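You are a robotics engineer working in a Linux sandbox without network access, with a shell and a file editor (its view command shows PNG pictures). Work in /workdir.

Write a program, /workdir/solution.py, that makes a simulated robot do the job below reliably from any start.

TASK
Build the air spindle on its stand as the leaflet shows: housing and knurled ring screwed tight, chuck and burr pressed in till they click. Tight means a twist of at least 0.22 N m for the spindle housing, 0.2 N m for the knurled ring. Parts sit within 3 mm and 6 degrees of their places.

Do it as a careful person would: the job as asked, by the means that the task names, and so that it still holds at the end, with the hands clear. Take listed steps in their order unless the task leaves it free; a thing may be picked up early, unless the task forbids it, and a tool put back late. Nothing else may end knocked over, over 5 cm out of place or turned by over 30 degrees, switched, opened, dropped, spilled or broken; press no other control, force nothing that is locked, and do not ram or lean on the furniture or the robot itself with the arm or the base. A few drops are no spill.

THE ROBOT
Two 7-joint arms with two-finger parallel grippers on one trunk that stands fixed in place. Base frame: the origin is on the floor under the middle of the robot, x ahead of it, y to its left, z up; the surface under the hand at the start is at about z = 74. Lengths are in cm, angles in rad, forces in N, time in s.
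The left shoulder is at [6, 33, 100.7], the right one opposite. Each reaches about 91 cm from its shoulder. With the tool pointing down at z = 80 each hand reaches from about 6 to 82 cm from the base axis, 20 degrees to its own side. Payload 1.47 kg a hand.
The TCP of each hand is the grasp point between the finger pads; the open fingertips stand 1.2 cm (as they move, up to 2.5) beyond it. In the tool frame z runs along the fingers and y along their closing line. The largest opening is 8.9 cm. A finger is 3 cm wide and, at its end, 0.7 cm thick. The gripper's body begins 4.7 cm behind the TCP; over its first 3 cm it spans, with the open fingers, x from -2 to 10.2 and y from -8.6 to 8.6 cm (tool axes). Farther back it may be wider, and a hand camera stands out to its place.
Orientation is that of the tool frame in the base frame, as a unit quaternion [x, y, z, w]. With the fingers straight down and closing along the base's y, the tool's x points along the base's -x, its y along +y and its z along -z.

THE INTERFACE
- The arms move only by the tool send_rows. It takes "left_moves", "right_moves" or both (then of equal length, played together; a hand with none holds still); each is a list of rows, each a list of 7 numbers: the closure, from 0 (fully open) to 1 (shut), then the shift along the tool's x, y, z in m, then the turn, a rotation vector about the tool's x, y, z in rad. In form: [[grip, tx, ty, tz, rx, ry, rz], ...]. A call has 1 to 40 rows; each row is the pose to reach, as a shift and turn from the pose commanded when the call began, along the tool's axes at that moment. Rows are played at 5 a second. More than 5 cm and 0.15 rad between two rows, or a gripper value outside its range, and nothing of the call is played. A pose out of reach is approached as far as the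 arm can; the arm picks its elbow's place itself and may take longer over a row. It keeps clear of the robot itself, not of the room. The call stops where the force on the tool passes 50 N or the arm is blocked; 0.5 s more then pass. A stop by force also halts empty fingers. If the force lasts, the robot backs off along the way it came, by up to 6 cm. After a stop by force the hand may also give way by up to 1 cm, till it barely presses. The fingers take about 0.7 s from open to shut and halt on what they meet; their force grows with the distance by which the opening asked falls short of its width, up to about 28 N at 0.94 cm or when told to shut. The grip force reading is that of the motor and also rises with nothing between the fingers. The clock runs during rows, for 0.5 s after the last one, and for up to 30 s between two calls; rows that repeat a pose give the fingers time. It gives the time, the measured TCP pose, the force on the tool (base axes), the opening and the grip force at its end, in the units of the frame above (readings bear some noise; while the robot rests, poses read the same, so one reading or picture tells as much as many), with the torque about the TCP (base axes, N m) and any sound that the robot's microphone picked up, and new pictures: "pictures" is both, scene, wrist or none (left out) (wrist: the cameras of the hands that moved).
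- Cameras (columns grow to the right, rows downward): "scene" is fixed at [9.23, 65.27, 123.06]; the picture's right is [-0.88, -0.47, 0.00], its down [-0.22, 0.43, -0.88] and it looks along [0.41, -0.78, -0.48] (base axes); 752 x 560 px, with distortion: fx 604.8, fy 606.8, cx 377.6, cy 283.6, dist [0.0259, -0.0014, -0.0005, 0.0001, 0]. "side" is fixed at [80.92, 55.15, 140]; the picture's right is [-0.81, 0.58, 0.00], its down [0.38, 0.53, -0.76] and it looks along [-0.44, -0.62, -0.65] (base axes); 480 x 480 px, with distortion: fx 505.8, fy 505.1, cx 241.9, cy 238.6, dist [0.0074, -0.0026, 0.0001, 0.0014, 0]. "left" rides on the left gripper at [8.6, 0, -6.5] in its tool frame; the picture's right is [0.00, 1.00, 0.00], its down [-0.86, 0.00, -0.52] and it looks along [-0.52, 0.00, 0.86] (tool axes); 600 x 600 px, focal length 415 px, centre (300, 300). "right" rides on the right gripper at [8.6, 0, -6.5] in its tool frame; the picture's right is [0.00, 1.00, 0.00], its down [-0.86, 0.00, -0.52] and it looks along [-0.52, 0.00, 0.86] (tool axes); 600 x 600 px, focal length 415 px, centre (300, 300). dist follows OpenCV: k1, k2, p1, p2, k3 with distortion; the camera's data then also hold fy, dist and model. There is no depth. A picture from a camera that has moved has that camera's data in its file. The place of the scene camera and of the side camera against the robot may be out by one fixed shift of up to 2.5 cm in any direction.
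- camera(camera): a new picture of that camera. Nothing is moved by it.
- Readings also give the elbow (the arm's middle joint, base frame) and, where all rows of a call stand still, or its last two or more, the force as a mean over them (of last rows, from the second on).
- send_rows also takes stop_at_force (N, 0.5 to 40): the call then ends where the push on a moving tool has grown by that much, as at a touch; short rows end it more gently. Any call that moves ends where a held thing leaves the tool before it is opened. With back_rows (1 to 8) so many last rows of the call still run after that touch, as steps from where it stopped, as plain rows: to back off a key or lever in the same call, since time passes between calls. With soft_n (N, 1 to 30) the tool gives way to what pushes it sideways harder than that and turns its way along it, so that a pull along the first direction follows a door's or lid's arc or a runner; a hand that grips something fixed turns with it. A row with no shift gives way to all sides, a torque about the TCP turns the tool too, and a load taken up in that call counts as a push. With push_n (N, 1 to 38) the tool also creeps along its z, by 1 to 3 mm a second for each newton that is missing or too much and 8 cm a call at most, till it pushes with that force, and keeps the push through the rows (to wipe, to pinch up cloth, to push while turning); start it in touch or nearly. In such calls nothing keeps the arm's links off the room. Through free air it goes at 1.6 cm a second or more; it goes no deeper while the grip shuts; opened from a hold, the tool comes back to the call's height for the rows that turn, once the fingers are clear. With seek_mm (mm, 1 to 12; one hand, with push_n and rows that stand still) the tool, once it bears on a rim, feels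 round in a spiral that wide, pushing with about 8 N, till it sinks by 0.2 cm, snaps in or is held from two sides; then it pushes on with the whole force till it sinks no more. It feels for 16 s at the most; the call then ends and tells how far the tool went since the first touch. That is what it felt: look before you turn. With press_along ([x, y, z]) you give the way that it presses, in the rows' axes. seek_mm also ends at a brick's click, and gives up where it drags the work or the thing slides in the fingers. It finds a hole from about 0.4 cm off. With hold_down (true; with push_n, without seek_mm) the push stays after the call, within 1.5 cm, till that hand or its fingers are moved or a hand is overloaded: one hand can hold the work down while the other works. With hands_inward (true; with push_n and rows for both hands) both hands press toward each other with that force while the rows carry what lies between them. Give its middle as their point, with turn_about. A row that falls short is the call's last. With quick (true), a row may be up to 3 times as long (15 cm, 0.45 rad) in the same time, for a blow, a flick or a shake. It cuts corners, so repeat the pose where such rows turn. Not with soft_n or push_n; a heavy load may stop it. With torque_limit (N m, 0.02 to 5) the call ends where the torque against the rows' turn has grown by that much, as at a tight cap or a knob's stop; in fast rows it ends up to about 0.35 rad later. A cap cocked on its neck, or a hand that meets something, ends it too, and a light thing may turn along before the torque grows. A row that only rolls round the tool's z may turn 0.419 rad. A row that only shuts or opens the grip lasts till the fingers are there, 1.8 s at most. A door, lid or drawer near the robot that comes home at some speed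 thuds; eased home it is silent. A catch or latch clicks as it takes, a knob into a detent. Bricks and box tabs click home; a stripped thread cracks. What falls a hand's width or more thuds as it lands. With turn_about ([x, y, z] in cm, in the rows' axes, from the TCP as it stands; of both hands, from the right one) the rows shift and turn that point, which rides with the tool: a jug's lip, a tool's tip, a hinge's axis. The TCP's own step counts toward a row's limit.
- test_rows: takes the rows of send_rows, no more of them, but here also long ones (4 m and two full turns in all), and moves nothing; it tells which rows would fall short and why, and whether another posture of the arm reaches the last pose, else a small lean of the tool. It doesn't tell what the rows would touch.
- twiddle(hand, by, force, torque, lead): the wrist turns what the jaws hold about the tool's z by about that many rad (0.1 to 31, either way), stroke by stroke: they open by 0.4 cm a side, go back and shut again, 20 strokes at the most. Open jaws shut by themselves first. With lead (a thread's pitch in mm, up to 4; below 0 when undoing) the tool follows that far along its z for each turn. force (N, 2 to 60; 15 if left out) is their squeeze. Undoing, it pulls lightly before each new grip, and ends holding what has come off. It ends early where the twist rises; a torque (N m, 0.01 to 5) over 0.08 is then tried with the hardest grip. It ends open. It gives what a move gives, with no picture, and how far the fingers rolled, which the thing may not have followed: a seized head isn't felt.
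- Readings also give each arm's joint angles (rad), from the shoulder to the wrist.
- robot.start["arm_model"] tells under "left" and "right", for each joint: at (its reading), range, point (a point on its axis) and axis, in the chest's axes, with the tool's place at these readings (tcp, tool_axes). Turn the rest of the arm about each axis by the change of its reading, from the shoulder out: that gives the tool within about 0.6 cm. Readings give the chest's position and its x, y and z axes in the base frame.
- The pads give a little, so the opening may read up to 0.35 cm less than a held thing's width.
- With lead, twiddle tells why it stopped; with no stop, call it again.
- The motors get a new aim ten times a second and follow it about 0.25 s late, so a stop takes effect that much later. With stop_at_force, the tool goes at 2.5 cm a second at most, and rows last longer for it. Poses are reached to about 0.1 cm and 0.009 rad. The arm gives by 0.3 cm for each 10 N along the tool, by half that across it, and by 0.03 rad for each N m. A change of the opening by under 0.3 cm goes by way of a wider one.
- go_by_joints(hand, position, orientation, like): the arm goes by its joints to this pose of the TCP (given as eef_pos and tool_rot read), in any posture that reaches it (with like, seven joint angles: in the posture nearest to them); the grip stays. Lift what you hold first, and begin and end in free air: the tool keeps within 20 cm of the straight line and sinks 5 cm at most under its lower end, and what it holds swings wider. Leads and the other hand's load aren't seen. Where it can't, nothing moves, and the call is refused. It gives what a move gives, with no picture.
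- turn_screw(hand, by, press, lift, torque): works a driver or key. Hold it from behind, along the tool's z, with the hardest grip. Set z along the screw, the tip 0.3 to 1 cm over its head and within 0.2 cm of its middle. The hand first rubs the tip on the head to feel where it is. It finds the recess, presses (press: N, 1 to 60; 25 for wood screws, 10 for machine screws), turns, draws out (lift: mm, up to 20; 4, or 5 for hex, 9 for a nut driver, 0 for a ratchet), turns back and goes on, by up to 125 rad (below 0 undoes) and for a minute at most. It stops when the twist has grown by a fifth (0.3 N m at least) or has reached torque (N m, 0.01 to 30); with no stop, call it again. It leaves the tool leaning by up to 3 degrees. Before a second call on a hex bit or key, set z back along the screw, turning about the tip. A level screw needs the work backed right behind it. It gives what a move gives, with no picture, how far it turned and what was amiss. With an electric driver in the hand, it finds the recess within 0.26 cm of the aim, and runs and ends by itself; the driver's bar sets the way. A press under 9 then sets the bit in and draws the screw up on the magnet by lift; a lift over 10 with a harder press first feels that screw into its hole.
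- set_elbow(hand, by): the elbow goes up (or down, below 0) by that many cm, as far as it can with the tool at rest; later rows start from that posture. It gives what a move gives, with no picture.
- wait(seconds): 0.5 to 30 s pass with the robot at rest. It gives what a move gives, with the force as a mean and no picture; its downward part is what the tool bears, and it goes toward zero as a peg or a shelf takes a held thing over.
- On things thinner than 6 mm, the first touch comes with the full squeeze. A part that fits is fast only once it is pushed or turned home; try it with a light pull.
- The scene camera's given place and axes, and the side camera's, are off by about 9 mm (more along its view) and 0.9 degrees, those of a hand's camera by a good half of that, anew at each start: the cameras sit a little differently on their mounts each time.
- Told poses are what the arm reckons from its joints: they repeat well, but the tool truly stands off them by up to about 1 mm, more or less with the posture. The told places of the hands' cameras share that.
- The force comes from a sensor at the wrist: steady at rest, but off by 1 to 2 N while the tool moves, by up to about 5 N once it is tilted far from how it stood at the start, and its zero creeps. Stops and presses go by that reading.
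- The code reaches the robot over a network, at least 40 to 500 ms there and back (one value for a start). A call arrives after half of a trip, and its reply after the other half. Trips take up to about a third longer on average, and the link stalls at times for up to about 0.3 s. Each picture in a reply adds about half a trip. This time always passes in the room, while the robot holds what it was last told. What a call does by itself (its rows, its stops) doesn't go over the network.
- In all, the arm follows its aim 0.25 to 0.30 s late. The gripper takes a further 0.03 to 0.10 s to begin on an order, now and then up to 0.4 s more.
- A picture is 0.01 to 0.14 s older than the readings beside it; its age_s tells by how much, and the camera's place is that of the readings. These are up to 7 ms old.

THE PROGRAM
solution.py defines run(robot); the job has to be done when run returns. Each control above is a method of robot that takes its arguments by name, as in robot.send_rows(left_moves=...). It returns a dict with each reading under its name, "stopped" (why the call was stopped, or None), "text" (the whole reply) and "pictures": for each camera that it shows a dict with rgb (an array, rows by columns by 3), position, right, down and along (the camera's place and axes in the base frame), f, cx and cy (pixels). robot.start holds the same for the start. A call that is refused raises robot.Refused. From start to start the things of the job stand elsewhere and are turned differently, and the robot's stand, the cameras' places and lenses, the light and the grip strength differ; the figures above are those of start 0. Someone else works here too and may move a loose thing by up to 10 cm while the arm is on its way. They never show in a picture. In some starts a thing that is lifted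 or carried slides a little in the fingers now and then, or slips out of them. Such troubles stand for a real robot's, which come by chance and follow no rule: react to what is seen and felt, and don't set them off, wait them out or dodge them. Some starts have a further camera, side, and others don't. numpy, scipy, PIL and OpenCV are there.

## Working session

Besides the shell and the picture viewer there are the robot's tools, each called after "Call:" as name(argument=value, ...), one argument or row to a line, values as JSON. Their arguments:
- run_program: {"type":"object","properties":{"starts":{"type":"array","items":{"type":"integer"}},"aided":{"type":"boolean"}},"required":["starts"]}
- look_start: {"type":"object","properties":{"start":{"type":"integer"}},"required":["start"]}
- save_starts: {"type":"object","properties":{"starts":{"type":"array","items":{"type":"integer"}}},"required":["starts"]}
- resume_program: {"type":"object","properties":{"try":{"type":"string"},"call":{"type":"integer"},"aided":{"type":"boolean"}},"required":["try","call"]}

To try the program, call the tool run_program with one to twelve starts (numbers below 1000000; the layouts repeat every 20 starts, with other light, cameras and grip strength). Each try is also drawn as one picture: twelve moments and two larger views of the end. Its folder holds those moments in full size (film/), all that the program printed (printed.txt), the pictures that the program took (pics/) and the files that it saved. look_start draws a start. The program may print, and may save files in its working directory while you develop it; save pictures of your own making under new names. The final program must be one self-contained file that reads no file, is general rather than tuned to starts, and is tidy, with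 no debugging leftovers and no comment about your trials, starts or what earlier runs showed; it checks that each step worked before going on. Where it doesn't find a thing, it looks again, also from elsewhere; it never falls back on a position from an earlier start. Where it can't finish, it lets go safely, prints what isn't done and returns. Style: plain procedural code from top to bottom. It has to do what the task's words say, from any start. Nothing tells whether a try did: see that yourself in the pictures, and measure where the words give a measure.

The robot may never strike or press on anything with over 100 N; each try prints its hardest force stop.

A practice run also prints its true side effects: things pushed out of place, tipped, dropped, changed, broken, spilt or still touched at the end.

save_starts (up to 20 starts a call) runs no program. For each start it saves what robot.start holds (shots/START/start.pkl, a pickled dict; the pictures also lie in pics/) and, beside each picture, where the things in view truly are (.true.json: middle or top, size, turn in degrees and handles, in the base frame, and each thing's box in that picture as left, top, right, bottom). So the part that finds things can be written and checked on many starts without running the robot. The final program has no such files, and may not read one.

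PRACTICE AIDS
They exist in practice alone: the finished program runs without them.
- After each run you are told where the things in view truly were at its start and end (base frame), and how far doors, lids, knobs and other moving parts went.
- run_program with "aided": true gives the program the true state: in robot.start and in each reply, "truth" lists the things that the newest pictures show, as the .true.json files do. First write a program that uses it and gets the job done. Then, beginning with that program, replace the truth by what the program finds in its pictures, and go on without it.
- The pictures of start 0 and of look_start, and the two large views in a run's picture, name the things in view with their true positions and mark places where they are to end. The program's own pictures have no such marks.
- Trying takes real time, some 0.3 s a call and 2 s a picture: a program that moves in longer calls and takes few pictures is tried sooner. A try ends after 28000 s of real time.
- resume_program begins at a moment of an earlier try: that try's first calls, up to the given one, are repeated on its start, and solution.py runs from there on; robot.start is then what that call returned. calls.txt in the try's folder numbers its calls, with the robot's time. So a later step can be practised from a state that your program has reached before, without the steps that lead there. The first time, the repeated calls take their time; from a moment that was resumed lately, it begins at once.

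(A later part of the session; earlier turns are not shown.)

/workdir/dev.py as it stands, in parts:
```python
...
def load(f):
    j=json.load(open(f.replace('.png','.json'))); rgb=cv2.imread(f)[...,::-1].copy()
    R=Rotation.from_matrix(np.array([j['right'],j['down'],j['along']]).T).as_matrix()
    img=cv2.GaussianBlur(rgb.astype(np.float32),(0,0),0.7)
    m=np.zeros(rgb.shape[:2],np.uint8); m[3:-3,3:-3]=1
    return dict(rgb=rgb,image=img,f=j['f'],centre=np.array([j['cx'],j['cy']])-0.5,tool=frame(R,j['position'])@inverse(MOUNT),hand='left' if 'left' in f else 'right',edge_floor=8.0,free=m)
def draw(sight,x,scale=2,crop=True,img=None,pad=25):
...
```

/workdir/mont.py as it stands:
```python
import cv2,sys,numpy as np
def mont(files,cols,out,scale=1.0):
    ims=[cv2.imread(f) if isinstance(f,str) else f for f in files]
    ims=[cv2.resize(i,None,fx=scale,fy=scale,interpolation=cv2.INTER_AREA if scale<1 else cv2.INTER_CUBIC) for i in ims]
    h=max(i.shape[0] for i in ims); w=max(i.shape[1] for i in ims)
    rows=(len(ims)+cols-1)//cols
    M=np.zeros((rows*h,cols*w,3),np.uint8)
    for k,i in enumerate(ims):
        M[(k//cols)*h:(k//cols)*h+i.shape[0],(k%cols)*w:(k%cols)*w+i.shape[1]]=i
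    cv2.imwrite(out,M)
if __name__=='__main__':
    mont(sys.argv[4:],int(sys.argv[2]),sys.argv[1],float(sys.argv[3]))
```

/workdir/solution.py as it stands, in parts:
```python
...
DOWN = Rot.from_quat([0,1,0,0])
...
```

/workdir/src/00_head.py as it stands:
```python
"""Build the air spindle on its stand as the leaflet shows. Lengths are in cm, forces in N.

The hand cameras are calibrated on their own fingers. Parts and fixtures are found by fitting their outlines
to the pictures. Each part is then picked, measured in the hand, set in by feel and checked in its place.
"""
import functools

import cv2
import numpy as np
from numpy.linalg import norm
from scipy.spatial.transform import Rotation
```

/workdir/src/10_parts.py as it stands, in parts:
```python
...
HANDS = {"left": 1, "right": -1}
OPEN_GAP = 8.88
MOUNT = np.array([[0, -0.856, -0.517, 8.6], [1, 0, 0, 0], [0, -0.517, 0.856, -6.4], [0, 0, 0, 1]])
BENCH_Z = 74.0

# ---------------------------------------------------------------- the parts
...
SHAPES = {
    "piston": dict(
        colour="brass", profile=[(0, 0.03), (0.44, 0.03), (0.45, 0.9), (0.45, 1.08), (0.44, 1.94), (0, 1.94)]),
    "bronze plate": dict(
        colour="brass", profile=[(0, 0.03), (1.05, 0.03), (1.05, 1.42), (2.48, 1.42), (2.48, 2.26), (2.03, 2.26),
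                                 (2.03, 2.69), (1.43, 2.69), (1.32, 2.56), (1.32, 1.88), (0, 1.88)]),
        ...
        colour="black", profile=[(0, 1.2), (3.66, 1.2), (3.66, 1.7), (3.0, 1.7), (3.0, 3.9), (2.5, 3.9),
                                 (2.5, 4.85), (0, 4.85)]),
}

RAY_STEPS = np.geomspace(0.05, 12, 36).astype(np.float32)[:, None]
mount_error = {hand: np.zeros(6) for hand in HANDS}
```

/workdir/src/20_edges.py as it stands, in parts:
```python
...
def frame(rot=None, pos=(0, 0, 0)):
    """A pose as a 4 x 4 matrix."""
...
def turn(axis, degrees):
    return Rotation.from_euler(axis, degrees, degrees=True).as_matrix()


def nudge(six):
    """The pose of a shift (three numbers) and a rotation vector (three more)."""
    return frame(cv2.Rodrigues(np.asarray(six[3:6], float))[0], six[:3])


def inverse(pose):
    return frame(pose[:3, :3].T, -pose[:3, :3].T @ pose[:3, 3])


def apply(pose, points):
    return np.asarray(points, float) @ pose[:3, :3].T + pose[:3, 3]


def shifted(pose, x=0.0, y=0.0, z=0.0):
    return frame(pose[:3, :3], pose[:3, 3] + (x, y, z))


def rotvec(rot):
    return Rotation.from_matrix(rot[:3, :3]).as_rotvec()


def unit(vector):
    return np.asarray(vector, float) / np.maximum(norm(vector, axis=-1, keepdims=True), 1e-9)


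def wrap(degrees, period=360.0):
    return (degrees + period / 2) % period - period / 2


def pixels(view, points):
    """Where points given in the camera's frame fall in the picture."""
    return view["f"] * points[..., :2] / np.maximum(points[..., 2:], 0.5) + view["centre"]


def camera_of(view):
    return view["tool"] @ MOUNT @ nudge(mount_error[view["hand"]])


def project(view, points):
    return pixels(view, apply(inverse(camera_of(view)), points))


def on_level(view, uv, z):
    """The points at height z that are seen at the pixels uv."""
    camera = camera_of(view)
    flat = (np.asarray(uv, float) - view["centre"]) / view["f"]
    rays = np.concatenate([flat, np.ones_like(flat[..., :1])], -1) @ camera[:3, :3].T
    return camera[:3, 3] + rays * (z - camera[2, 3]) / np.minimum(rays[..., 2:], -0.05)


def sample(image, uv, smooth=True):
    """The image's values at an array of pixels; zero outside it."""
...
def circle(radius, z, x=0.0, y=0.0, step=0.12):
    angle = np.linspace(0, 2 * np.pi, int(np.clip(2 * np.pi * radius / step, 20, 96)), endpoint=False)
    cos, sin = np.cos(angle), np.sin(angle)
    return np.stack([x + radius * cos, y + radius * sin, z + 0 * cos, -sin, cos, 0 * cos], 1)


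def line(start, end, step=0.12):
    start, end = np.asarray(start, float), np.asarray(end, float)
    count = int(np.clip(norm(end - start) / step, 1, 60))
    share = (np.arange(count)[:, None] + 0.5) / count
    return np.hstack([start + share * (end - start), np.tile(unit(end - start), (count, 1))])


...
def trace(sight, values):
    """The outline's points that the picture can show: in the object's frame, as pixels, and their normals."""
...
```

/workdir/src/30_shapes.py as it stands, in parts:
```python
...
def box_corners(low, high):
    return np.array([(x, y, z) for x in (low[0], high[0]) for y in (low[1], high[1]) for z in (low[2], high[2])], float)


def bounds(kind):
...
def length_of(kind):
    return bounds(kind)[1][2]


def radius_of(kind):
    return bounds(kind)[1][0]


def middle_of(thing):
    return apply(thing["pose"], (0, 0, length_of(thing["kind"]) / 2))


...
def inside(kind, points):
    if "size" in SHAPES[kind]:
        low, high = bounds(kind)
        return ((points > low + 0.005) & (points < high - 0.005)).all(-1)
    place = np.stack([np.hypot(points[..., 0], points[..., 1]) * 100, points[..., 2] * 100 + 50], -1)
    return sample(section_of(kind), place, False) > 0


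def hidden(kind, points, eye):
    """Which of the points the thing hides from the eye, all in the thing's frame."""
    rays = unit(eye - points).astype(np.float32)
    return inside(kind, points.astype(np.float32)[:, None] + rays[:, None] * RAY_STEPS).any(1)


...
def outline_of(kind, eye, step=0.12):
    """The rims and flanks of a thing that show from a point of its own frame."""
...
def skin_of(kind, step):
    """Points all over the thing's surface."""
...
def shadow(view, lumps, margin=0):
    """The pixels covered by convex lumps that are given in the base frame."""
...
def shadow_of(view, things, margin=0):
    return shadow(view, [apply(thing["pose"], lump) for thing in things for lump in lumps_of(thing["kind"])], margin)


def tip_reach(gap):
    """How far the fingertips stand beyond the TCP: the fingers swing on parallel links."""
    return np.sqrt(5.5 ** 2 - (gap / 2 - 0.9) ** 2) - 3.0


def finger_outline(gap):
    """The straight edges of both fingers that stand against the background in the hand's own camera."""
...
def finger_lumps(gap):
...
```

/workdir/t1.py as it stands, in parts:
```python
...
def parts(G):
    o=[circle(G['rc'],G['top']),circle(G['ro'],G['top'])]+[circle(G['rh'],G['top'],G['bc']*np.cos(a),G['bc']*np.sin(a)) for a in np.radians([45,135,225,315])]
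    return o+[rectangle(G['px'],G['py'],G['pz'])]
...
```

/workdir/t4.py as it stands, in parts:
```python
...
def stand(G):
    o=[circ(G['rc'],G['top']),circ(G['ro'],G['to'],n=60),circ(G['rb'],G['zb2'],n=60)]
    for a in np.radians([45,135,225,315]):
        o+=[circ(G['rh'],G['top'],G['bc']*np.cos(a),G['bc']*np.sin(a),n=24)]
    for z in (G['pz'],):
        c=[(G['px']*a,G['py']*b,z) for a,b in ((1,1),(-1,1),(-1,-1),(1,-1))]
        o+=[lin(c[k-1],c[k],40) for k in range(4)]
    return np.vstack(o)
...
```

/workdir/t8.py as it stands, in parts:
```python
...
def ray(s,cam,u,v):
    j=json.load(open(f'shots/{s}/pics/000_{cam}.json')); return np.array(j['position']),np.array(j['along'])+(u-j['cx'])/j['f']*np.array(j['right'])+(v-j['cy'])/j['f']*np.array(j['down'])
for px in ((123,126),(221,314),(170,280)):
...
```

```bash
cd /workdir; python3 - <<'E'
s=open('src/10_parts.py').read()
s=s.replace('''(2.5, 4.85), (0, 4.85)]),
}
''','''(2.5, 4.85), (1.1, 4.8), (1.1, 3.9), (0, 3.9)]),
    "stand": dict(colour="steel", size=(9.91, 12.33, 1.13)),
    "long rack": dict(colour="wood", size=(3.6, 15.6, 1.95)),
    "short rack": dict(colour="wood", size=(4.85, 10.4, 2.15)),
    "leaflet": dict(colour="steel", size=(0.3, 42.0, 30.0)),
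}
COUNTS = {"housing": 1, "liner": 1, "red plate": 1, "bronze plate": 1, "bellows": 1, "bearing": 2, "ring": 1,
          "rotor": 1, "nose": 1, "chuck": 1, "piston": 4, "vane": 4, "burr": 1}
PISTON_BORES = [(1.28, 1.28), (1.28, -1.28), (-1.28, 1.28), (-1.28, -1.28)]
RACK_SLOTS = {"vane": ("long rack", (-5.4, -1.8, 1.8, 5.4), 0.75), "burr": ("short rack", (-2.5, 2.5), 1.03)}

# Ranges of log(red / green), log(green / blue) and log(brightness), each less that of the bench.
COLOURS = {
    "bench": ((-0.05, 0.05), (-0.06, 0.06), (-0.8, 0.6)),
    "brass": ((0.08, 0.45), (0.42, 3), (-1.4, 2)),
    "red": ((0.33, 3), (-0.25, 0.16), (-1.4, 2)),
    "blue": ((-3, -0.06), (-3, -0.12), (-2.2, 2)),
    "green": ((-3, -0.12), (0.0, 3), (-2.2, 2)),
    "fibre": ((0.33, 1.0), (0.14, 0.9), (-1.5, 2)),
    "olive": ((-0.07, 0.07), (0.05, 0.35), (-1.2, 2)),
    "steel": ((-0.1, 0.08), (-0.35, -0.04), (-1.4, 2)),
    "black": ((-0.2, 0.22), (-0.5, 0.22), (-5, -0.85)),
    "wood": ((0.11, 0.33), (0.08, 0.5), (-1.5, 2)),
}
''').replace('"seal"','"red"').replace('"dark"','"black"')
s=s.replace('mount_error = {hand: np.zeros(6) for hand in HANDS}\n','''
# ---------------------------------------------------------------- what is known so far

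readings = {}
mount_error = {hand: np.zeros(6) for hand in HANDS}
bench_tint = {}
fixtures, loose, built = [], [], []
''')
open('src/10_parts.py','w').write(s)
E
cat > src/40_find.py <<'E'
# ---------------------------------------------------------------- finding things

def make_view(hand, picture, gap):
    """A hand camera's picture with what is drawn from it: edges, their directions and colours."""
    axes = Rotation.from_matrix(np.array([picture["right"], picture["down"], picture["along"]]).T).as_matrix()
    image = cv2.GaussianBlur(np.asarray(picture["rgb"], np.float32), (0, 0), 0.7)
    view = dict(hand=hand, gap=gap, image=image, f=picture["f"], centre=np.array([picture["cx"], picture["cy"]]) - 0.5,
                tool=frame(axes, picture["position"]) @ inverse(MOUNT))
    dx, dy = cv2.Sobel(image, -1, 1, 0, scale=0.25), cv2.Sobel(image, -1, 0, 1, scale=0.25)
    xx, yy, xy = (cv2.transform(product, np.ones((1, 3))) for product in (dx * dx, dy * dy, dx * dy))
    view["edge_floor"] = 3.0 + 2.2 * np.sqrt(np.median((xx + yy)[::5, ::5]))
    grain = np.dstack([xx - yy, 2 * xy]) / (xx + yy + np.float32(2 * view["edge_floor"] ** 2))[..., None]
    view["grain"] = cv2.GaussianBlur(grain, (0, 0), 1.6)[::2, ::2].copy()
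    view["whole"] = np.pad(np.ones(np.subtract(image.shape[:2], 8), np.uint8), 4)
    mask_fingers(view)

    logs = np.log(cv2.GaussianBlur(image, (0, 0), 0.7) + 8)
    tint = cv2.transform(logs, np.array([[1, -1, 0], [0, 1, -1], [0.5, 0.3, 0.2]]))
    plain = tint[::4, ::4][((xx + yy < view["edge_floor"] ** 2) & (view["free"] > 0))[::4, ::4]]
    usual = bench_tint.get(hand, np.median(plain, axis=0))
    alike = plain[(np.abs(plain - usual) < (0.06, 0.07, 0.7)).all(1)]
    view["bench"] = np.median(alike, axis=0) if len(alike) > 500 else usual
    view["colours"] = np.zeros(image.shape[:2], np.uint16)
    for bit, ranges in enumerate(COLOURS.values()):
        low, high = np.array(ranges, float).T + view["bench"]
        view["colours"] |= (cv2.inRange(tint, low, high) > 0).astype(np.uint16) << bit
    return view


def mask_fingers(view):
    view["free"] = view["whole"] & ~shadow(view, [apply(view["tool"], lump) for lump in finger_lumps(view["gap"])], 3)


def coloured(view, colour):
    return (view["colours"] >> list(COLOURS).index(colour)).astype(np.uint8) & view["free"]


def calibrate(hand, views):
    """Find how the hand's camera sits on its mount from where it sees the fingers."""
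    def place(values):
        return inverse(MOUNT @ nudge(values))

    sights = [(view, lambda eye, gap=view["gap"]: finger_outline(gap), place, view["whole"]) for view in views]
    shifts = np.mgrid[-1.8:1.81:0.15, -1.8:1.81:0.15, -2.6:2.61:0.2].reshape(3, -1).T
    contrast = 0
    for sight in sights[-2:]:
        points, _, normals = (array[::4] for array in trace(sight, np.zeros(6)))
        uv = pixels(sight[0], apply(inverse(MOUNT), points) - shifts[:, None])
        grey = np.minimum(sight[0]["image"].mean(2), 70)
        contrast = contrast + np.abs(sample(grey, uv + 4 * normals) - sample(grey, uv - 4 * normals)).mean(1)
    mount_error[hand], shares = fit(sights, [*shifts[contrast.argmax()], 0, 0, 0], [1, 1, 1, 0.02, 0.02, 0.02],
                                    (8, 5, 3, 2, 2))
    for view in views:
        mask_fingers(view)
    return shares.max() > 0.7


def in_the_way(thing, eye, others):
    """Those of the others that may hide some of the thing from the eye."""
    middle, found = middle_of(thing), []
    for other in others:
        if other is not thing and other["kind"] != "leaflet":
            ray = apply(inverse(other["pose"]), middle + np.linspace(0, 15, 16)[:, None] * unit(eye - middle))
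            low, high = bounds(other["kind"])
            size = max(radius_of(thing["kind"]), length_of(thing["kind"]) / 2)
            if norm(ray - np.clip(ray, low, high), axis=1).min() < size:
                found.append(other)
    return found


def seen_outline(thing, eye, others, step):
    """The thing's outline in the base frame, less what the others hide."""
    pose = thing["pose"]
    local = outline_of(thing["kind"], apply(inverse(pose), eye), step)
    points = np.hstack([apply(pose, local[:, :3]), local[:, 3:] @ pose[:3, :3].T])
    for other in in_the_way(thing, eye, others):
        back = inverse(other["pose"])
        points = points[~hidden(other["kind"], apply(back, points[:, :3]), apply(back, eye))]
    return points


def spacing(view, thing):
    return 0.12 if norm(camera_of(view)[:3, 3] - middle_of(thing)) < 24 or radius_of(thing["kind"]) < 1 else 0.3


def refine(thing, views, spread, reaches=(5, 3, 2), others=None):
    """The thing moved onto the pictures' edges, with the share of its outline that met one.

    spread tells how far it may shift along the base's axes, and turn about them through its middle.
    """
    others = fixtures + loose + built if others is None else others
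    others = [other for other in others if other is not thing]
    pivot = frame(pos=middle_of(thing))
    sights = []
    for view in views:
        camera = camera_of(view)
        outline = seen_outline(thing, camera[:3, 3], others, spacing(view, thing)) - (*pivot[:3, 3], 0, 0, 0)
        sights.append((view, lambda eye, outline=outline: outline,
                       lambda values, base=inverse(camera) @ pivot: base @ nudge(values), view["free"]))
    values, shares = fit(sights, np.zeros(6), np.maximum(spread, 1e-5), reaches)
    return dict(thing, pose=pivot @ nudge(values) @ inverse(pivot) @ thing["pose"], share=shares.mean())


def sweep(thing, views, shifts, others=()):
    """The thing at that one of the shifts where its outline runs best along the pictures' edges."""
    total = np.zeros(len(shifts))
    for view in views:
        points = seen_outline(thing, camera_of(view)[:3, 3], others, spacing(view, thing))
        points = points[::len(points) // 120 + 1]
        if len(points):
            nx, ny = unit(project(view, points[:, :3] + 0.01 * points[:, 3:]) - project(view, points[:, :3])).T
            uv = project(view, points[:, :3] + shifts[:, None])
            along = (sample(view["grain"], uv / 2) * np.stack([ny * ny - nx * nx, -2 * nx * ny], 1)).sum(2)
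            total += (along * sample(view["free"], uv, False)).mean(1) / len(views)
    return dict(thing, pose=shifted(thing["pose"], *shifts[total.argmax()]), score=total.max())


def grid(reach, step, heights=(0.0,)):
    side = np.arange(-reach, reach + step / 2, step)
    return np.stack(np.meshgrid(side, side, heights), -1).reshape(-1, 3)


def colour_match(thing, views):
    """From 0 to 1: how well the thing's colour fills its place in the pictures and ends there."""
    matches = []
    for view in views:
        body, colour = shadow_of(view, [thing]), coloured(view, SHAPES[thing["kind"]]["colour"])
        around = shadow_of(view, [thing], 6) & ~shadow_of(view, [thing], 3) & view["free"]
        filled = cv2.countNonZero(body & colour) / max(cv2.countNonZero(body & view["free"]), 1)
        spilt = cv2.countNonZero(around & colour) / max(cv2.countNonZero(around), 1)
        matches.append(min(1.0, filled / SHAPES[thing["kind"]].get("filled", 0.6)) * (1 - spilt))
    return np.mean(matches)


def views_of(point, views, count=2):
    """The views that show the point best."""
    around = np.asarray(point) + grid(1.5, 1.5)
    usable = [view for view in views if sample(view["free"], project(view, around), False).all()]

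    def badness(view):
        eye = camera_of(view)[:3, 3]
        tall = [thing for thing in loose + built if length_of(thing["kind"]) > 4 and norm(middle_of(thing) - point) > 3]
        covered = sum(hidden(thing["kind"], apply(inverse(thing["pose"]), around),
                             apply(inverse(thing["pose"]), eye)).mean() for thing in tall)
        return norm(eye - point) + 100 * covered

    usable.sort(key=badness)
    return [view for view in usable[:count] if badness(view) < badness(usable[0]) + 30]


@functools.cache
def resting_poses(kind):
    """The poses in which the thing can rest on the bench, its middle over the origin; the upright ones first."""
    middle = np.array([0, 0, length_of(kind) / 2])
    if "size" in SHAPES[kind]:
        leans = [np.eye(3)] + [turn("x", 90)] * (kind in COUNTS)
        rots = [turn("z", yaw) @ lean for lean in leans for yaw in range(0, 180, 10)]
    else:
        half = np.array(SHAPES[kind]["profile"], np.float32) - (0, middle[2])
        hull = cv2.convexHull(np.float32(np.vstack([half, half * (-1, 1)])))[:, 0]
        rots = [np.eye(3)]
        for a, b in zip(hull, np.roll(hull, -1, 0)):
            foot = a + (b - a) * -(a @ (b - a)) / ((b - a) @ (b - a))
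            tilt = np.degrees(np.arctan2(foot[0], -foot[1]))
            if norm(b - a) > 1.4 and (foot - a) @ (b - foot) > 0 and (tilt > 5 or tilt < -175):
                rots += [turn("z", yaw) @ turn("y", tilt) for yaw in range(0, 360 if abs(tilt) < 175 else 1, 15)]
    skin = skin_of(kind, 0.3) - middle
    return [frame(rot, (0, 0, -(skin @ rot[2]).min()) - rot @ middle) for rot in rots]


def upright(thing):
    return thing["pose"][2, 2] > 0.97


def spots_of(kind, views):
    """Places on the bench where the pictures show a patch of the kind's colour that nothing known explains."""
    colour, spots = SHAPES[kind]["colour"], []
    known = [thing for thing in fixtures + loose + built
             if SHAPES[thing["kind"]]["colour"] == colour or thing["kind"] == "leaflet"]
    for view in views:
        _, labels, stats, _ = cv2.connectedComponentsWithStats(cv2.erode(coloured(view, "bench"), np.ones((5, 5))))
        bench = np.zeros_like(view["free"])
        if len(stats) > 1:
            widest = np.uint8(labels == 1 + stats[1:, cv2.CC_STAT_AREA].argmax())
            cv2.fillConvexPoly(bench, cv2.convexHull(cv2.findNonZero(widest)), 1)
        mask = coloured(view, colour) & bench & ~shadow_of(view, known + built, 3)
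        mask = cv2.morphologyEx(mask, cv2.MORPH_OPEN, np.ones((2, 2), np.uint8))
        mask = cv2.morphologyEx(mask, cv2.MORPH_CLOSE, np.ones((7, 7), np.uint8))
        _, _, stats, centres = cv2.connectedComponentsWithStats(mask)
        scale = (camera_of(view)[2, 3] - BENCH_Z) / view["f"]
        sides = np.sort(np.subtract(*bounds(kind)[::-1]))
        for area, centre in zip(stats[1:, cv2.CC_STAT_AREA] * scale ** 2, centres[1:]):
            if 0.08 * sides[0] * sides[2] < area < 8 * sides[1] * sides[2]:
                spot = on_level(view, centre, BENCH_Z + min(length_of(kind) / 2, radius_of(kind) * 1.5))
                spots.append((abs(np.log(area / (0.7 * sides[1] * sides[2]))), spot))
    apart = []
    for _, spot in sorted(spots, key=lambda entry: entry[0]):
        if all(norm(spot - other) > 0.8 for other in apart):
            apart.append(spot)
    return apart[:8 + 3 * COUNTS.get(kind, 2)]


def judged(thing, views, spread, reaches=(4, 2)):
    thing = refine(thing, views, spread, reaches)
    return dict(thing, score=thing["share"] * colour_match(thing, views))


def best_at(kind, spot, poses, views, reach=None):
    """The likeliest of the poses for a thing of this kind near the spot."""
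    size = max(radius_of(kind), length_of(kind) / 2)
    perched = kind in COUNTS and radius_of(kind) < 1.5
    shifts = grid(reach or min(0.6 + 0.6 * size, 2.4), 0.2, (0, 0.6, 1.2, 1.9) if perched and len(poses) == 1 else (0,))
    tries = [sweep(dict(kind=kind, pose=shifted(pose, spot[0], spot[1], BENCH_Z)), views, shifts) for pose in poses]
    tries.sort(key=lambda thing: -thing["score"])
    spread = (1, 1, 0.3 if perched or kind not in COUNTS else 0.03, 0, 0, 0.2 * (len(poses) > 1))
    return max((judged(thing, views, spread) for thing in tries[:3]), key=lambda thing: thing["score"])


def overlaps(thing, other):
    if thing["kind"] == other["kind"] and norm(middle_of(thing) - middle_of(other)) < 1.9 * radius_of(thing["kind"]):
        return True
    points = apply(inverse(other["pose"]) @ thing["pose"], skin_of(thing["kind"], 0.5))
    return inside(other["kind"], points).mean() > (0.6 if "rack" in other["kind"] else 0.15)


def find(kind, count, views, known):
    """Add up to count things of this kind from the pictures to the known list, upright ones before fallen ones."""
    def accept(candidates, least):
        for thing in sorted(candidates, key=lambda thing: -thing["score"]):
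            if len(found) < count and thing["score"] > least \
                    and not any(overlaps(thing, other) for other in fixtures + loose + built):
                found.append(thing)
                known.append(thing)

    found, candidates = [], []
    if kind in RACK_SLOTS:
        rack, slots, height = RACK_SLOTS[kind]
        for pose in [thing["pose"] @ frame(pos=(0, y, 0)) for thing in fixtures if thing["kind"] == rack for y in slots]:
            thing = dict(kind=kind, pose=frame(pose[:3, :3], (*pose[:2, 3], BENCH_Z + height)))
            if near := views_of(middle_of(thing), views):
                candidates.append(judged(thing, near, (0.1, 0.1, 0, 0, 0, 0)))
        accept(candidates, SURE)
    for standing in (True, False):
        poses = [pose for pose in resting_poses(kind) if (pose[2, 2] > 0.99) == standing]
        if poses and len(found) < count and (standing or kind in COUNTS):
            for spot in spots_of(kind, views):
                if near := views_of(spot, views):
                    candidates.append(best_at(kind, spot, poses, near))
            accept(candidates, SURE)
    accept(candidates, LIKELY)
    return found


def find_leaflet(views, stand):
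    """The leaflet leans back behind the stand: find where the bench's colour ends round its border."""
    rim = np.vstack([line((0, -21, 0), (0, 21, 0), 1.0), line((0, 21, 0), (0, 21, 12), 1.0),
                     line((0, -21, 12), (0, -21, 0), 1.0)])
    inward = np.cross((1, 0, 0), rim[:, 3:]) * 0.6
    maps = [np.float32(2.0 * coloured(view, "bench") - view["free"]) for view in views]
    best = (-np.inf, 0, stand[:3, 3] + (20, 0, 0.2))
    for yaws, shifts in ((np.arange(-30, 31, 4), grid(16, 0.8) * (0.5, 1, 1)), (np.arange(-3, 3.1, 0.5), grid(1, 0.2))):
        _, middle_yaw, middle = best
        for yaw in middle_yaw + yaws:
            pose, total = frame(turn("z", yaw) @ turn("y", 30), middle), 0
            for view, bench in zip(views, maps):
                outer, inner = (sample(bench, project(view, apply(pose, rim[:, :3] + side * inward) + shifts[:, None]))
                                for side in (-1, 1))
                total = total + (np.maximum(outer, 0) * np.maximum(-inner, 0)).sum(1)
            if total.max() > best[0]:
                best = (total.max(), yaw, middle + shifts[total.argmax()])
    return dict(kind="leaflet", pose=frame(turn("z", best[1]) @ turn("y", 30), best[2]), score=best[0] / len(rim))


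E
sed -i 's/^RAY_STEPS/SURE, LIKELY = 0.4, 0.2\nRAY_STEPS/' src/10_parts.py
cat > off.py <<'E'
import glob,pickle,time,sys,json
from mont import mont
for f in sorted(glob.glob('/workdir/src/[0-8]*.py')): exec(compile(open(f).read(),f,'exec'))
np.set_printoptions(precision=2,suppress=True,linewidth=180)
N={'float piston':'piston','bronze end plate':'bronze plate','red end plate':'red plate','ball bearing':'bearing','slotted rotor':'rotor','motor liner':'liner','spindle nose':'nose','rubber bellows':'bellows','fibre vane':'vane'}
def overlay(v,things,scale=1,crop=None,size=None,others=None):
    im=np.clip(v['image'][...,::-1],0,255).astype(np.uint8); lo=np.zeros(2)
    if crop is not None:
        uv=project(v,apply(things[0]['pose'],box_corners(*bounds(things[0]['kind'])))); c=(uv.min(0)+uv.max(0))/2; r=int((uv.max(0)-uv.min(0)).max()/2+crop); lo=(c-r).astype(int)
        im=cv2.getRectSubPix(im,(2*r+1,2*r+1),tuple(float(x) for x in lo+r))
    if size: scale=size/im.shape[0]
    im=cv2.resize(im,None,fx=scale,fy=scale,interpolation=cv2.INTER_CUBIC)
    for i,t in enumerate(things):
        uv=project(v,seen_outline(t,camera_of(v)[:3,3],things if others is None else others,0.12)[:,:3]); uv=uv[sample(v['free'],uv,False)>0]
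        for u in (uv-lo+.5)*scale-.5: cv2.circle(im,tuple(int(c*16) for c in u),8,(0,255,0) if i==0 or crop is None else (255,255,0),-1,cv2.LINE_AA,4)
    return im
E
cat > t10.py <<'E'
from off import *
for s in map(int,sys.argv[1:]):
    T,st,L=pickle.load(open(f'runs/005_start{s}/log.pkl','rb')); t0=time.time()
    fixtures.clear(); loose.clear(); bench_tint.clear()
    V=[make_view(h,p,g) for tag,h,g,p in L if tag=='survey']
    for h in HANDS: calibrate(h,[make_view(h,p,g) for tag,hh,g,p in L if tag=='start' and hh==h]+[v for v in V if v['hand']==h])
    for k,n in (('base',1),('stand',1),('long rack',2),('short rack',1)): find(k,n,V,fixtures)
    fixtures.append(find_leaflet(V,fixtures[0]['pose'])); t1=time.time()
    for k,n in COUNTS.items(): find(k,n,V,loose)
    print(s,'time %.1f %.1f'%(t1-t0,time.time()-t1),len(loose))
    for t in fixtures+loose:
        e=min([norm(middle_of(t)-x['centre']) for x in T if N[x['name']]==t['kind']] or [-1])
        print(f"{t['kind']}:{t['score']:.2f}/{t.get('share',0):.2f}",'' if 0<=e<.25 else f"{middle_of(t).round(1)} e={e:.2f}",'' if upright(t) else 'TILT',end='; ')
    print()
mont([overlay(v,fixtures+loose) for v in V],3,'v/a.png')
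E
python3 t10.py 0 23 35 21
```

```text
0 time 6.3 5.3 20
base:0.29/0.47 [45.6 -6.  75.3] e=-1.00 ; stand:0.82/0.84 [45.5 -5.9 74.6] e=-1.00 ; long rack:0.95/0.95 [ 33.4 -26.   74.9] e=-1.00 ; long rack:0.84/0.84 [33.5 14.  74.7] e=-1.00 ; short rack:0.94/0.94 [ 54.4 -22.9  75. ] e=-1.00 ; leaflet:0.88/0.00 [ 73.6 -14.5  86.1] e=-1.00 TILT; housing:0.47/0.54 [52.3 21.1 78.8] e=-1.00 ; liner:0.70/0.80  ; red plate:0.76/0.76  ; bronze plate:0.73/0.73  ; bellows:0.53/0.53  ; bearing:0.40/0.76  ; bearing:0.29/0.90 [35.   2.1 74.2] e=0.25 ; ring:0.68/0.77 [ 27.8 -32.7  74.6] e=-1.00 ; rotor:0.47/0.51 [33.5 -7.9 75.7] e=0.34 TILT; nose:0.75/0.75  ; chuck:0.95/0.95 [ 56.8 -14.5  75.4] e=-1.00 ; piston:0.59/0.83  ; piston:0.47/0.70 [70.6 14.5 76.8] e=2.12 ; piston:0.39/0.48 [50.  -5.9 76.7] e=10.75 ; piston:0.34/0.72  ; vane:0.77/0.77  ; vane:0.73/0.73  ; vane:0.67/0.70  ; vane:0.65/0.65  ; burr:0.68/0.77 [ 54.5 -25.5  77.4] e=-1.00 ; 
23 time 6.9 3.7 20
base:0.48/0.62 [55.6 -6.  75.9] e=-1.00 ; stand:0.89/0.90 [55.6 -6.  74.4] e=-1.00 ; long rack:0.93/0.93 [ 43.5 -26.1  74.8] e=-1.00 ; long rack:0.85/0.85 [43.6 14.1 74.7] e=-1.00 ; short rack:0.96/0.96 [ 64.5 -23.1  75. ] e=-1.00 ; leaflet:0.63/0.00 [86.9 -5.2 86.6] e=-1.00 TILT; housing:0.41/0.41 [46.1 33.2 78.8] e=-1.00 TILT; liner:0.64/0.72  ; red plate:0.81/0.81  ; bronze plate:0.71/0.71  ; bellows:0.53/0.53  ; bearing:0.42/0.79  ; bearing:0.32/0.81  ; ring:0.65/0.87 [ 65.5 -31.8  74.6] e=-1.00 ; rotor:0.58/0.71  ; nose:0.71/0.79  ; chuck:0.88/0.88 [ 71.5 -26.4  75.5] e=-1.00 ; piston:0.72/0.78  ; piston:0.61/0.79  ; piston:0.48/0.59 [49.8 -3.9 74.9] e=0.76 ; piston:0.45/0.68  ; vane:0.77/0.77  ; vane:0.77/0.77  ; vane:0.68/0.68  ; vane:0.63/0.63  ; burr:0.66/0.73 [ 64.5 -25.6  77.4] e=-1.00 ; 
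35 time 6.4 3.3 20
base:0.40/0.63 [65.6 -6.  75.7] e=-1.00 ; stand:0.85/0.86 [65.5 -6.  74.4] e=-1.00 ; long rack:0.94/0.94 [ 53.6 -26.   75. ] e=-1.00 ; long rack:0.82/0.82 [53.6 14.2 74.7] e=-1.00 ; short rack:0.87/0.87 [ 74.5 -23.1  75.2] e=-1.00 ; leaflet:0.44/0.00 [99.6 -6.7 86.5] e=-1.00 TILT; housing:0.47/0.47 [58.  34.5 78.8] e=-1.00 ; liner:0.56/0.56  ; red plate:0.69/0.69  ; bronze plate:0.50/0.50  ; bellows:0.55/0.55  ; bearing:0.34/0.83 [61.2  5.1 74.1] e=0.32 ; bearing:0.29/0.85  ; ring:0.54/0.77 [ 66.2 -46.6  74.6] e=-1.00 ; rotor:0.67/0.67  ; nose:0.61/0.61 [ 81.4 -30.5  77.3] e=0.25 ; chuck:0.59/0.59 [66.6  4.3 75.4] e=-1.00 ; piston:0.69/0.89 [ 60.  -16.   74.7] e=0.27 ; piston:0.48/0.72  ; piston:0.46/0.66  ; piston:0.42/0.71  ; vane:0.81/0.81  ; vane:0.74/0.77  ; vane:0.71/0.71  ; vane:0.66/0.67  ; burr:0.64/0.73 [ 74.6 -25.6  77.4] e=-1.00 ; 
21 time 6.6 5.3 18
base:0.43/0.69 [50.4  9.  75.8] e=-1.00 ; stand:0.78/0.79 [50.4  9.  74.2] e=-1.00 ; long rack:0.92/0.92 [ 38.3 -11.1  74.8] e=-1.00 ; long rack:0.89/0.89 [38.3 29.6 75.1] e=-1.00 ; short rack:0.86/0.86 [59.4 -8.1 74.9] e=-1.00 ; leaflet:1.04/0.00 [81.2 11.6 86.6] e=-1.00 TILT; housing:0.37/0.46 [61.7 19.6 78.8] e=-1.00 ; liner:0.42/0.42  ; red plate:0.51/0.51  ; bronze plate:0.60/0.60 [60.3 36.7 75.3] e=0.31 ; bellows:0.61/0.61  ; bearing:0.38/0.90  ; bearing:0.34/0.90 [45.  25.2 74.3] e=0.31 ; ring:0.55/0.68 [44.4 -5.5 74.6] e=-1.00 ; rotor:0.71/0.71  ; nose:0.64/0.64  ; chuck:0.75/0.88 [ 42.  -11.8  75.4] e=-1.00 ; piston:0.56/0.86 [31.6 32.2 76.1] e=1.17 ; piston:0.45/0.65 [57.1  5.4 74.7] e=0.32 ; vane:0.75/0.76  ; vane:0.70/0.76  ; vane:0.64/0.71  ; vane:0.57/0.63  ; burr:0.61/0.71 [ 59.4 -10.7  77.4] e=-1.00 ; 
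```

```bash
cd /workdir; python3 - <<'E'
s=open('src/10_parts.py').read()
s=s.replace('''    "stand": dict(''','''    "fitting": dict(colour="brass", profile=[(0, 0), (0.65, 0), (0.6, 2.6), (0, 2.6)]),
    "stand": dict(''').replace('''colour="red", profile=[(0.55''','''colour="red", filled=0.2,
        profile=[(0.55''')
s=s.replace('readings = {}\n','readings, tool, closure, held = {}, {}, {hand: 0.0 for hand in HANDS}, {}\n')
s=s.replace('''BENCH_Z = 74.0
''','''DOWN = np.diag([-1.0, 1.0, -1.0])
WRIST_LENGTH, WRIST_OFFSET, ARM_REACH = 24.7, 7.6, 62.5
BENCH_Z = 74.0
''')
s=s.replace('''COUNTS =''','''# How each part is taken: its width there, the height of the fingertips on it, how far it sits off the fingers'
# middle toward the camera, and by how much the fingers are asked to close beyond its width.
GRIPS = {
    "piston": (0.9, 1.15, 0.0, 1.0), "bronze plate": (5.0, 1.2, 0.0, 1.0), "bearing": (2.6, 0.3, 0.0, 1.0),
    "rotor": (3.4, 2.6, 0.0, 1.0), "liner": (5.0, 2.4, 0.0, 1.0), "vane": (0.3, 2.2, 1.05, 1.0),
    "red plate": (5.0, 0.38, 0.0, 1.0), "housing": (6.0, 5.6, 0.0, 1.0), "nose": (2.4, 2.8, 0.0, 1.0),
    "bellows": (4.2, 0.35, 0.0, 0.6), "ring": (5.9, 0.3, 0.0, 1.0), "chuck": (1.8, 1.0, 0.0, 1.0),
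    "burr": (1.05, 2.4, 0.0, 1.0),
}
# The leaflet's steps: the part, the height of its foot above the bench once it is home, and the heights at
# which it meets a rim on the way there.
STEPS = [("piston", 3.7, (4.9,))] * 4 + [
    ("bronze plate", 4.28, (4.9,)), ("bearing", 6.16, (6.97,)), ("rotor", 6.32, (6.97,)),
    ("liner", 6.54, (10.87, 6.97))] + [("vane", 6.97, (11.1,))] * 4 + [
    ("red plate", 10.84, (13.6, 11.14)), ("bearing", 11.17, (13.6, 11.94)), ("housing", 3.9, (11.94, 6.54, 4.9)),
    ("nose", 12.43, (13.6,)), ("bellows", 13.45, (15.5,)), ("ring", 12.6, (13.7,)), ("chuck", 17.8, (19.1,)),
    ("burr", 19.3, (20.75,))]
COUNTS =''')
open('src/10_parts.py','w').write(s)
E
cat > src/50_move.py <<'E'
# ---------------------------------------------------------------- moving the arms

class Trouble(Exception):
    """A step did not go as it should."""


def note(reply):
    readings.update({name: value for name, value in reply.items() if name != "pictures"})
    for hand in HANDS:
        tool[hand] = frame(Rotation.from_quat(reply[hand + "_tool_rot"]).as_matrix(), reply[hand + "_eef_pos"])
    return reply


def gap_of(hand):
    return readings[hand + "_finger_gap"]


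def pointing(yaw, lean=0.0):
    """The tool's axes: fingers down and the camera toward the robot, leant toward the camera, then turned."""
    return turn("z", yaw) @ turn("y", -lean) @ DOWN


def yaw_of(pose):
    return np.degrees(np.arctan2(-pose[0, 1], pose[1, 1]))


def to_wrist(hand, pose):
    return pose[:3, 3] - WRIST_LENGTH * pose[:3, 2] - (6, 33 * HANDS[hand], 100.7)


def arm_heading(hand, pose):
    x, y, _ = to_wrist(hand, pose)
    return np.degrees(np.arctan2(y, x))


def roll_of(hand, pose):
    """Roughly the last joint's angle, in degrees from one end of its range."""
    return (yaw_of(pose) - arm_heading(hand, pose)) % 360


def stretch(hand, pose):
    x, y, z = to_wrist(hand, pose)
    return np.hypot(np.hypot(x, y) - WRIST_OFFSET, z)


def reachable(hand, pose):
    return 12 < stretch(hand, pose) < ARM_REACH and 20 < roll_of(hand, pose) < 340


def between(start, end, share):
    swing = Rotation.from_rotvec(share * rotvec(inverse(start) @ end)).as_matrix()
    return frame(start[:3, :3] @ swing, start[:3, 3] + share * (end[:3, 3] - start[:3, 3]))


def steps_to(start, end, step=4.5):
    count = int(max(norm(end[:3, 3] - start[:3, 3]) / step, norm(rotvec(inverse(start) @ end)) / 0.145)) + 1
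    return [between(start, end, (k + 1) / count) for k in range(count)]


def rows_of(hand, poses):
    relative = [inverse(tool[hand]) @ pose for pose in poses]
    return [[float(closure[hand]), *(pose[:3, 3] / 100).tolist(), *rotvec(pose).tolist()] for pose in relative]


def play(robot, hand, poses, **options):
    """Lead the tool through the poses, one a row. Tells why the arm stopped, or None."""
    for first in range(0, len(poses), 40):
        if first:
            tool[hand] = poses[first - 1]
        reply = note(robot.send_rows(**{hand + "_moves": rows_of(hand, poses[first:first + 40])}, **options))
        if reply["stopped"]:
            return reply["stopped"]
    return None


def move(robot, hand, pose, step=4.5, **options):
    return play(robot, hand, steps_to(tool[hand], pose, step), **options)


def set_gap(robot, hand, gap):
    closure[hand] = np.clip(1 - gap / OPEN_GAP, 0, 1)
    note(robot.send_rows(**{hand + "_moves": [[float(closure[hand])] + [0.0] * 6]}))
    return gap_of(hand)


def stay(robot, hand, rows, **options):
    return note(robot.send_rows(**{hand + "_moves": [[float(closure[hand])] + [0.0] * 6] * rows}, **options))


def look(robot, hand):
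    view = make_view(hand, robot.camera(camera=hand)["pictures"][hand], gap_of(hand))
    tool[hand] = view["tool"]
    return view


def hand_boxes(gap):
    """The hand as boxes in the tool's frame with y taken without sign: finger, links, body, camera, wrist."""
    half, tip = gap / 2, tip_reach(gap)
    return np.array([
        [(-1.6, half, tip - 4), (1.6, half + 0.7, tip)], [(-0.9, half, tip - 4), (0.9, half + 1.4, tip - 1.1)],
        [(-1.6, half, -5), (1.6, half + 2.2, tip - 3.5)], [(-1.7, half, -9), (1.7, half + 3.4, tip - 5.2)],
        [(-1.7, 0, -9.5), (1.7, half + 5, -4.7)], [(-3, 0, -17), (3, 5.4, -4.7)], [(3, 0, -13), (10.3, 1.8, -4.6)],
        [(-6.2, 0, -13), (0, 3, -8.4)], [(-4.6, 0, -31), (4.6, 4.6, -11)]])


def distance_to(boxes, points):
    outside = np.maximum(np.maximum(boxes[:, :1] - points, points - boxes[:, 1:]), 0)
    return np.sqrt((outside * outside).sum(2).min(1, initial=400.0))


def clearance(pose, gap, points, load=None):
    """How near the hand and what it holds come to the points. The hand's bulk is given more room than its fingers."""
    local = apply(inverse(pose), points)
    local = local[(np.hypot(local[:, 0], local[:, 1]) < 13) & (local[:, 2] < 15)]
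    folded = np.float32(local[local[:, 2] < 5])
    folded[:, 1] = np.abs(folded[:, 1])
    nearest = (distance_to(np.float32(hand_boxes(gap)), folded) - (0, 0, 0.1, 0.3, 0.3, 0.3, 0.5, 0.5, 1)).min()
    if load:
        inner = apply(inverse(load["grip"]), local)
        nearest = min(nearest, distance_to(np.array([bounds(load["kind"])]), inner)[0])
    return nearest


def obstacles(near, radius=22.0, without=()):
    """Points on everything known within the radius of a place, the bench included."""
    things = [thing for thing in fixtures + loose + built if not any(thing is other for other in without)]
    points = np.vstack([apply(thing["pose"], skin_of(thing["kind"], 1.0 if thing["kind"] == "leaflet" else 0.45))
                        for thing in things])
    return points[norm(points[:, :2] - near[:2], axis=1) < radius]


def lowest_of(pose, gap, load=None):
    """The height of the lowest point of the fingers, and that of the rest of the hand or of what it holds."""
    lows = [apply(pose, box_corners(low * (1, 0, 1) - high * (0, 1, 0), high))[:, 2].min() for low, high in hand_boxes(gap)]
    if load:
        lows.append(apply(pose @ load["grip"], skin_of(load["kind"], 0.45))[:, 2].min())
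    return min(lows[:3]), min(lows[3:])


def swing(hand, start, end):
    """Poses from start to end that turn the hand the way its last joint allows."""
    joint = np.degrees(readings[hand + "_joint angles"][6]) * HANDS[hand] + 180
    roll = joint + wrap(roll_of(hand, start) - joint)
    yaw = roll_of(hand, end) - roll + wrap(arm_heading(hand, end) - arm_heading(hand, start))
    unturned = frame(turn("z", -yaw) @ end[:3, :3], end[:3, 3])
    angle = np.hypot(np.radians(yaw), norm(rotvec(inverse(start) @ unturned)))
    count = int(max(norm(end[:3, 3] - start[:3, 3]) / 4.5, angle / 0.14)) + 1
    poses = [between(start, unturned, (k + 1) / count) for k in range(count)]
    return [frame(turn("z", yaw * (k + 1) / count) @ pose[:3, :3], pose[:3, 3]) for k, pose in enumerate(poses)]


def travel(robot, hand, goal, gap=None):
    """Go up, across just above all that is in the way, and down to the goal. An empty hand may change its gap."""
    start, load = tool[hand], held.get(hand)
    points = obstacles((start[:3, 3] + goal[:3, 3]) / 2, norm(start[:2, 3] - goal[:2, 3]) / 2 + 20)[::3]
    width = max(gap_of(hand), gap or 0)
    height = max(start[2, 3], goal[2, 3])
    across = swing(hand, shifted(start, z=height - start[2, 3]), shifted(goal, z=height - goal[2, 3]))
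    solid = load or dict(kind="ring", grip=np.eye(4))
    lift = 0.0
    for before, after in zip([shifted(start, z=height - start[2, 3])] + across, across):
        for pose in (between(before, after, 0.5), after):
            while lift < 30 and (min(clearance(shifted(pose, z=lift), width, points, solid),
                                     min(lowest_of(pose, width, load)) + lift - BENCH_Z) < 1.0):
                lift += 0.5
    across = [shifted(pose, z=lift) for pose in across]
    rise = steps_to(start, shifted(start, z=height + lift - start[2, 3]), 3.0)
    fall = steps_to(across[-1], goal, 3.0)
    if gap is not None and gap > gap_of(hand) + 0.3 and height + lift > start[2, 3] + 0.5:
        check(play(robot, hand, rise))
        tool[hand], rise = rise[-1], []
    if gap is not None:
        closure[hand] = np.clip(1 - gap / OPEN_GAP, 0, 1)
    check(play(robot, hand, rise + rise[-1:] + across + across[-1:] + fall + fall[-1:]))
    if norm(tool[hand][:3, 3] - goal[:3, 3]) > 0.8 or norm(rotvec(inverse(tool[hand]) @ goal)) > 0.06:
        raise Trouble("the arm fell short of its goal")


def check(stopped):
    if stopped:
        raise Trouble(stopped)


def park(robot, hand):
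    """Take the hand to its own side, out of the other's way."""
    side = HANDS[hand]
    if norm(tool[hand][:3, 3] - (36, 46 * side, 102)) > 2:
        roll = np.clip(roll_of(hand, tool[hand]), 60, 300)
        travel(robot, hand, frame(pointing(roll + 23 * side), (36, 46 * side, 102)))


def other_hand(hand):
    return "left" if hand == "right" else "right"


E
cat > src/60_survey.py <<'E'
# ---------------------------------------------------------------- looking over the bench

def look_down_on(robot, hand, x, y, height):
    """A picture from straight above a place."""
    axes = pointing(90 * HANDS[hand], -31)
    travel(robot, hand, frame(axes, (x, y, BENCH_Z + height) - axes @ MOUNT[:3, 3]), OPEN_GAP)
    return look(robot, hand)


def overview(robot, middle, offset=0.0):
    """Pictures of the whole bench round its middle, by both hands."""
    views = []
    for hand, side in HANDS.items():
        park(robot, other_hand(hand))
        for x, y in ((-10, 29), (8, 27), (0, 6)):
            views.append(look_down_on(robot, hand, min(middle[0] + x + offset, 68), middle[1] + side * (y + offset), 38))
    return views


def find_fixtures(views):
    fixtures.clear()
    if not (find("base", 1, views, fixtures) and find("stand", 1, views, fixtures)):
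        return False
    stand = frame(turn("z", wrap(yaw_of(fixtures[1]["pose"]), 180)), (*fixtures[1]["pose"][:2, 3], BENCH_Z))
    fixtures[0]["pose"] = fixtures[1]["pose"] = stand
    fixtures.append(dict(kind="fitting", pose=stand @ frame(turn("y", 90), (3.0, 0, 2.7))))
    find("long rack", 2, views, fixtures)
    find("short rack", 1, views, fixtures)
    fixtures.append(find_leaflet(views, stand))
    return True


def survey(robot):
    """Calibrate the cameras and find the fixtures and all parts."""
    first = [make_view(hand, robot.start["pictures"][hand], gap_of(hand)) for hand in HANDS]
    for view in first:
        calibrate(view["hand"], [view])
    middle = (52, 0)
    if find("base", 1, first, fixtures):
        middle = fixtures.pop()["pose"][:2, 3]
    views = overview(robot, middle)
    for hand in HANDS:
        own = [view for view in first + views if view["hand"] == hand]
        calibrate(hand, own)
        bench_tint[hand] = np.median([view["bench"] for view in own], axis=0)
    find_fixtures(views)
    for kind, count in COUNTS.items():
        find(kind, count, views + first, loose)


E
cat > dbg.py <<'E'

# ---- DEBUG
import pickle as _pk, time as _tm, os as _os
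LOG=[]
def dbg(*a):
    with open('dbg.txt','a') as f: print('%6.1f'%readings.get('time_s',0),*a,file=f)
np.set_printoptions(precision=2,suppress=True,linewidth=200)
def state(): return dict(mount_error=mount_error,bench_tint=bench_tint,fixtures=fixtures,loose=loose,built=built,closure=closure,held=held)
class Spy:
    def __init__(s,r): s.r=r; s.start=r.start; s.Refused=r.Refused; s.n=0
    def __getattr__(s,k):
        def f(**kw):
            rep=getattr(s.r,k)(**kw); s.n+=1
            if k=='camera':
                p=dict(rep['pictures'][kw['camera']]); p['rgb']=cv2.imencode('.png',p['rgb'])[1]
                _os.makedirs('st',exist_ok=True); _pk.dump((kw['camera'],readings.get(kw['camera']+'_finger_gap'),p,state(),rep.get('truth')),open('st/%d.pkl'%s.n,'wb')); dbg('   #%d pic'%s.n)
            else:
                h=kw.get('hand') or ('left' if 'left_moves' in kw else 'right')
                ex=[l for l in rep['text'].split('\n') if not l.startswith(('left','right','chest','time_s'))]
                dbg('   #%d'%s.n,k[:7],h[0],len(kw.get(h+'_moves',[])),{a:b for a,b in kw.items() if 'moves' not in a and a!='hand'} or '',rep.get(h+'_eef_pos'),'F',rep.get(h+'_force'),'Tz',rep.get(h+'_wrist_torque',[0,0,0])[2],'gap',rep.get(h+'_finger_gap'),' | '.join(ex).replace('the force on the tool changed by as much as was asked; the commanded pose now lies on the row\'s line, as far along as the tool got','TOUCH'))
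            return rep
        return f
def snap(robot,tag):
    _os.makedirs('st',exist_ok=True); _pk.dump(state(),open('st/state_%s.pkl'%tag,'wb')); dbg('SNAP',tag,'call',robot.n,'cpu %.0f'%_tm.process_time())
def restore(f):
    for k,v in _pk.load(open(f,'rb')).items():
        g=globals()[k]; g.clear(); (g.update if isinstance(g,dict) else g.extend)(v)
E
python3 - <<'E'
s=open('/workdir/src/50_move.py').read()
s=s.replace('''points = np.vstack([apply(thing["pose"], skin_of(thing["kind"], 1.0 if thing["kind"] == "leaflet" else 0.45))
                        for thing in things])''','''points = np.vstack([apply(thing["pose"], skin_of(thing["kind"], 1.0 if thing["kind"] == "leaflet" else 0.45))
                        for thing in things] + [np.zeros((0, 3))])''').replace(", the bench included","")
open('/workdir/src/50_move.py','w').write(s)
s=open('/workdir/src/00_head.py').read()+'cv2.setNumThreads(1)\n\n'
open('/workdir/src/00_head.py','w').write(s)
E
cat src/[0-6]*.py dbg.py > solution.py; cat >> solution.py <<'E'
def run(robot):
    robot=Spy(robot); note(robot.start); _pk.dump({k:v for k,v in robot.start.items() if k!='pictures'},open('start.pkl','wb'))
    survey(robot); snap(robot,'survey')
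    print(len(fixtures),len(loose),[t['kind'] for t in loose if not upright(t)])
    dbg(robot.test_rows(right_moves=[[0,0,0,-.05,0,0,0],[0,0,0,-.9,0,0,0]]))
E
(sleep 100; ps aux --sort=-rss | head -16 | cut -c1-150; free -m) > v/ps.txt 2>&1 &
```

```text
(no output)
```

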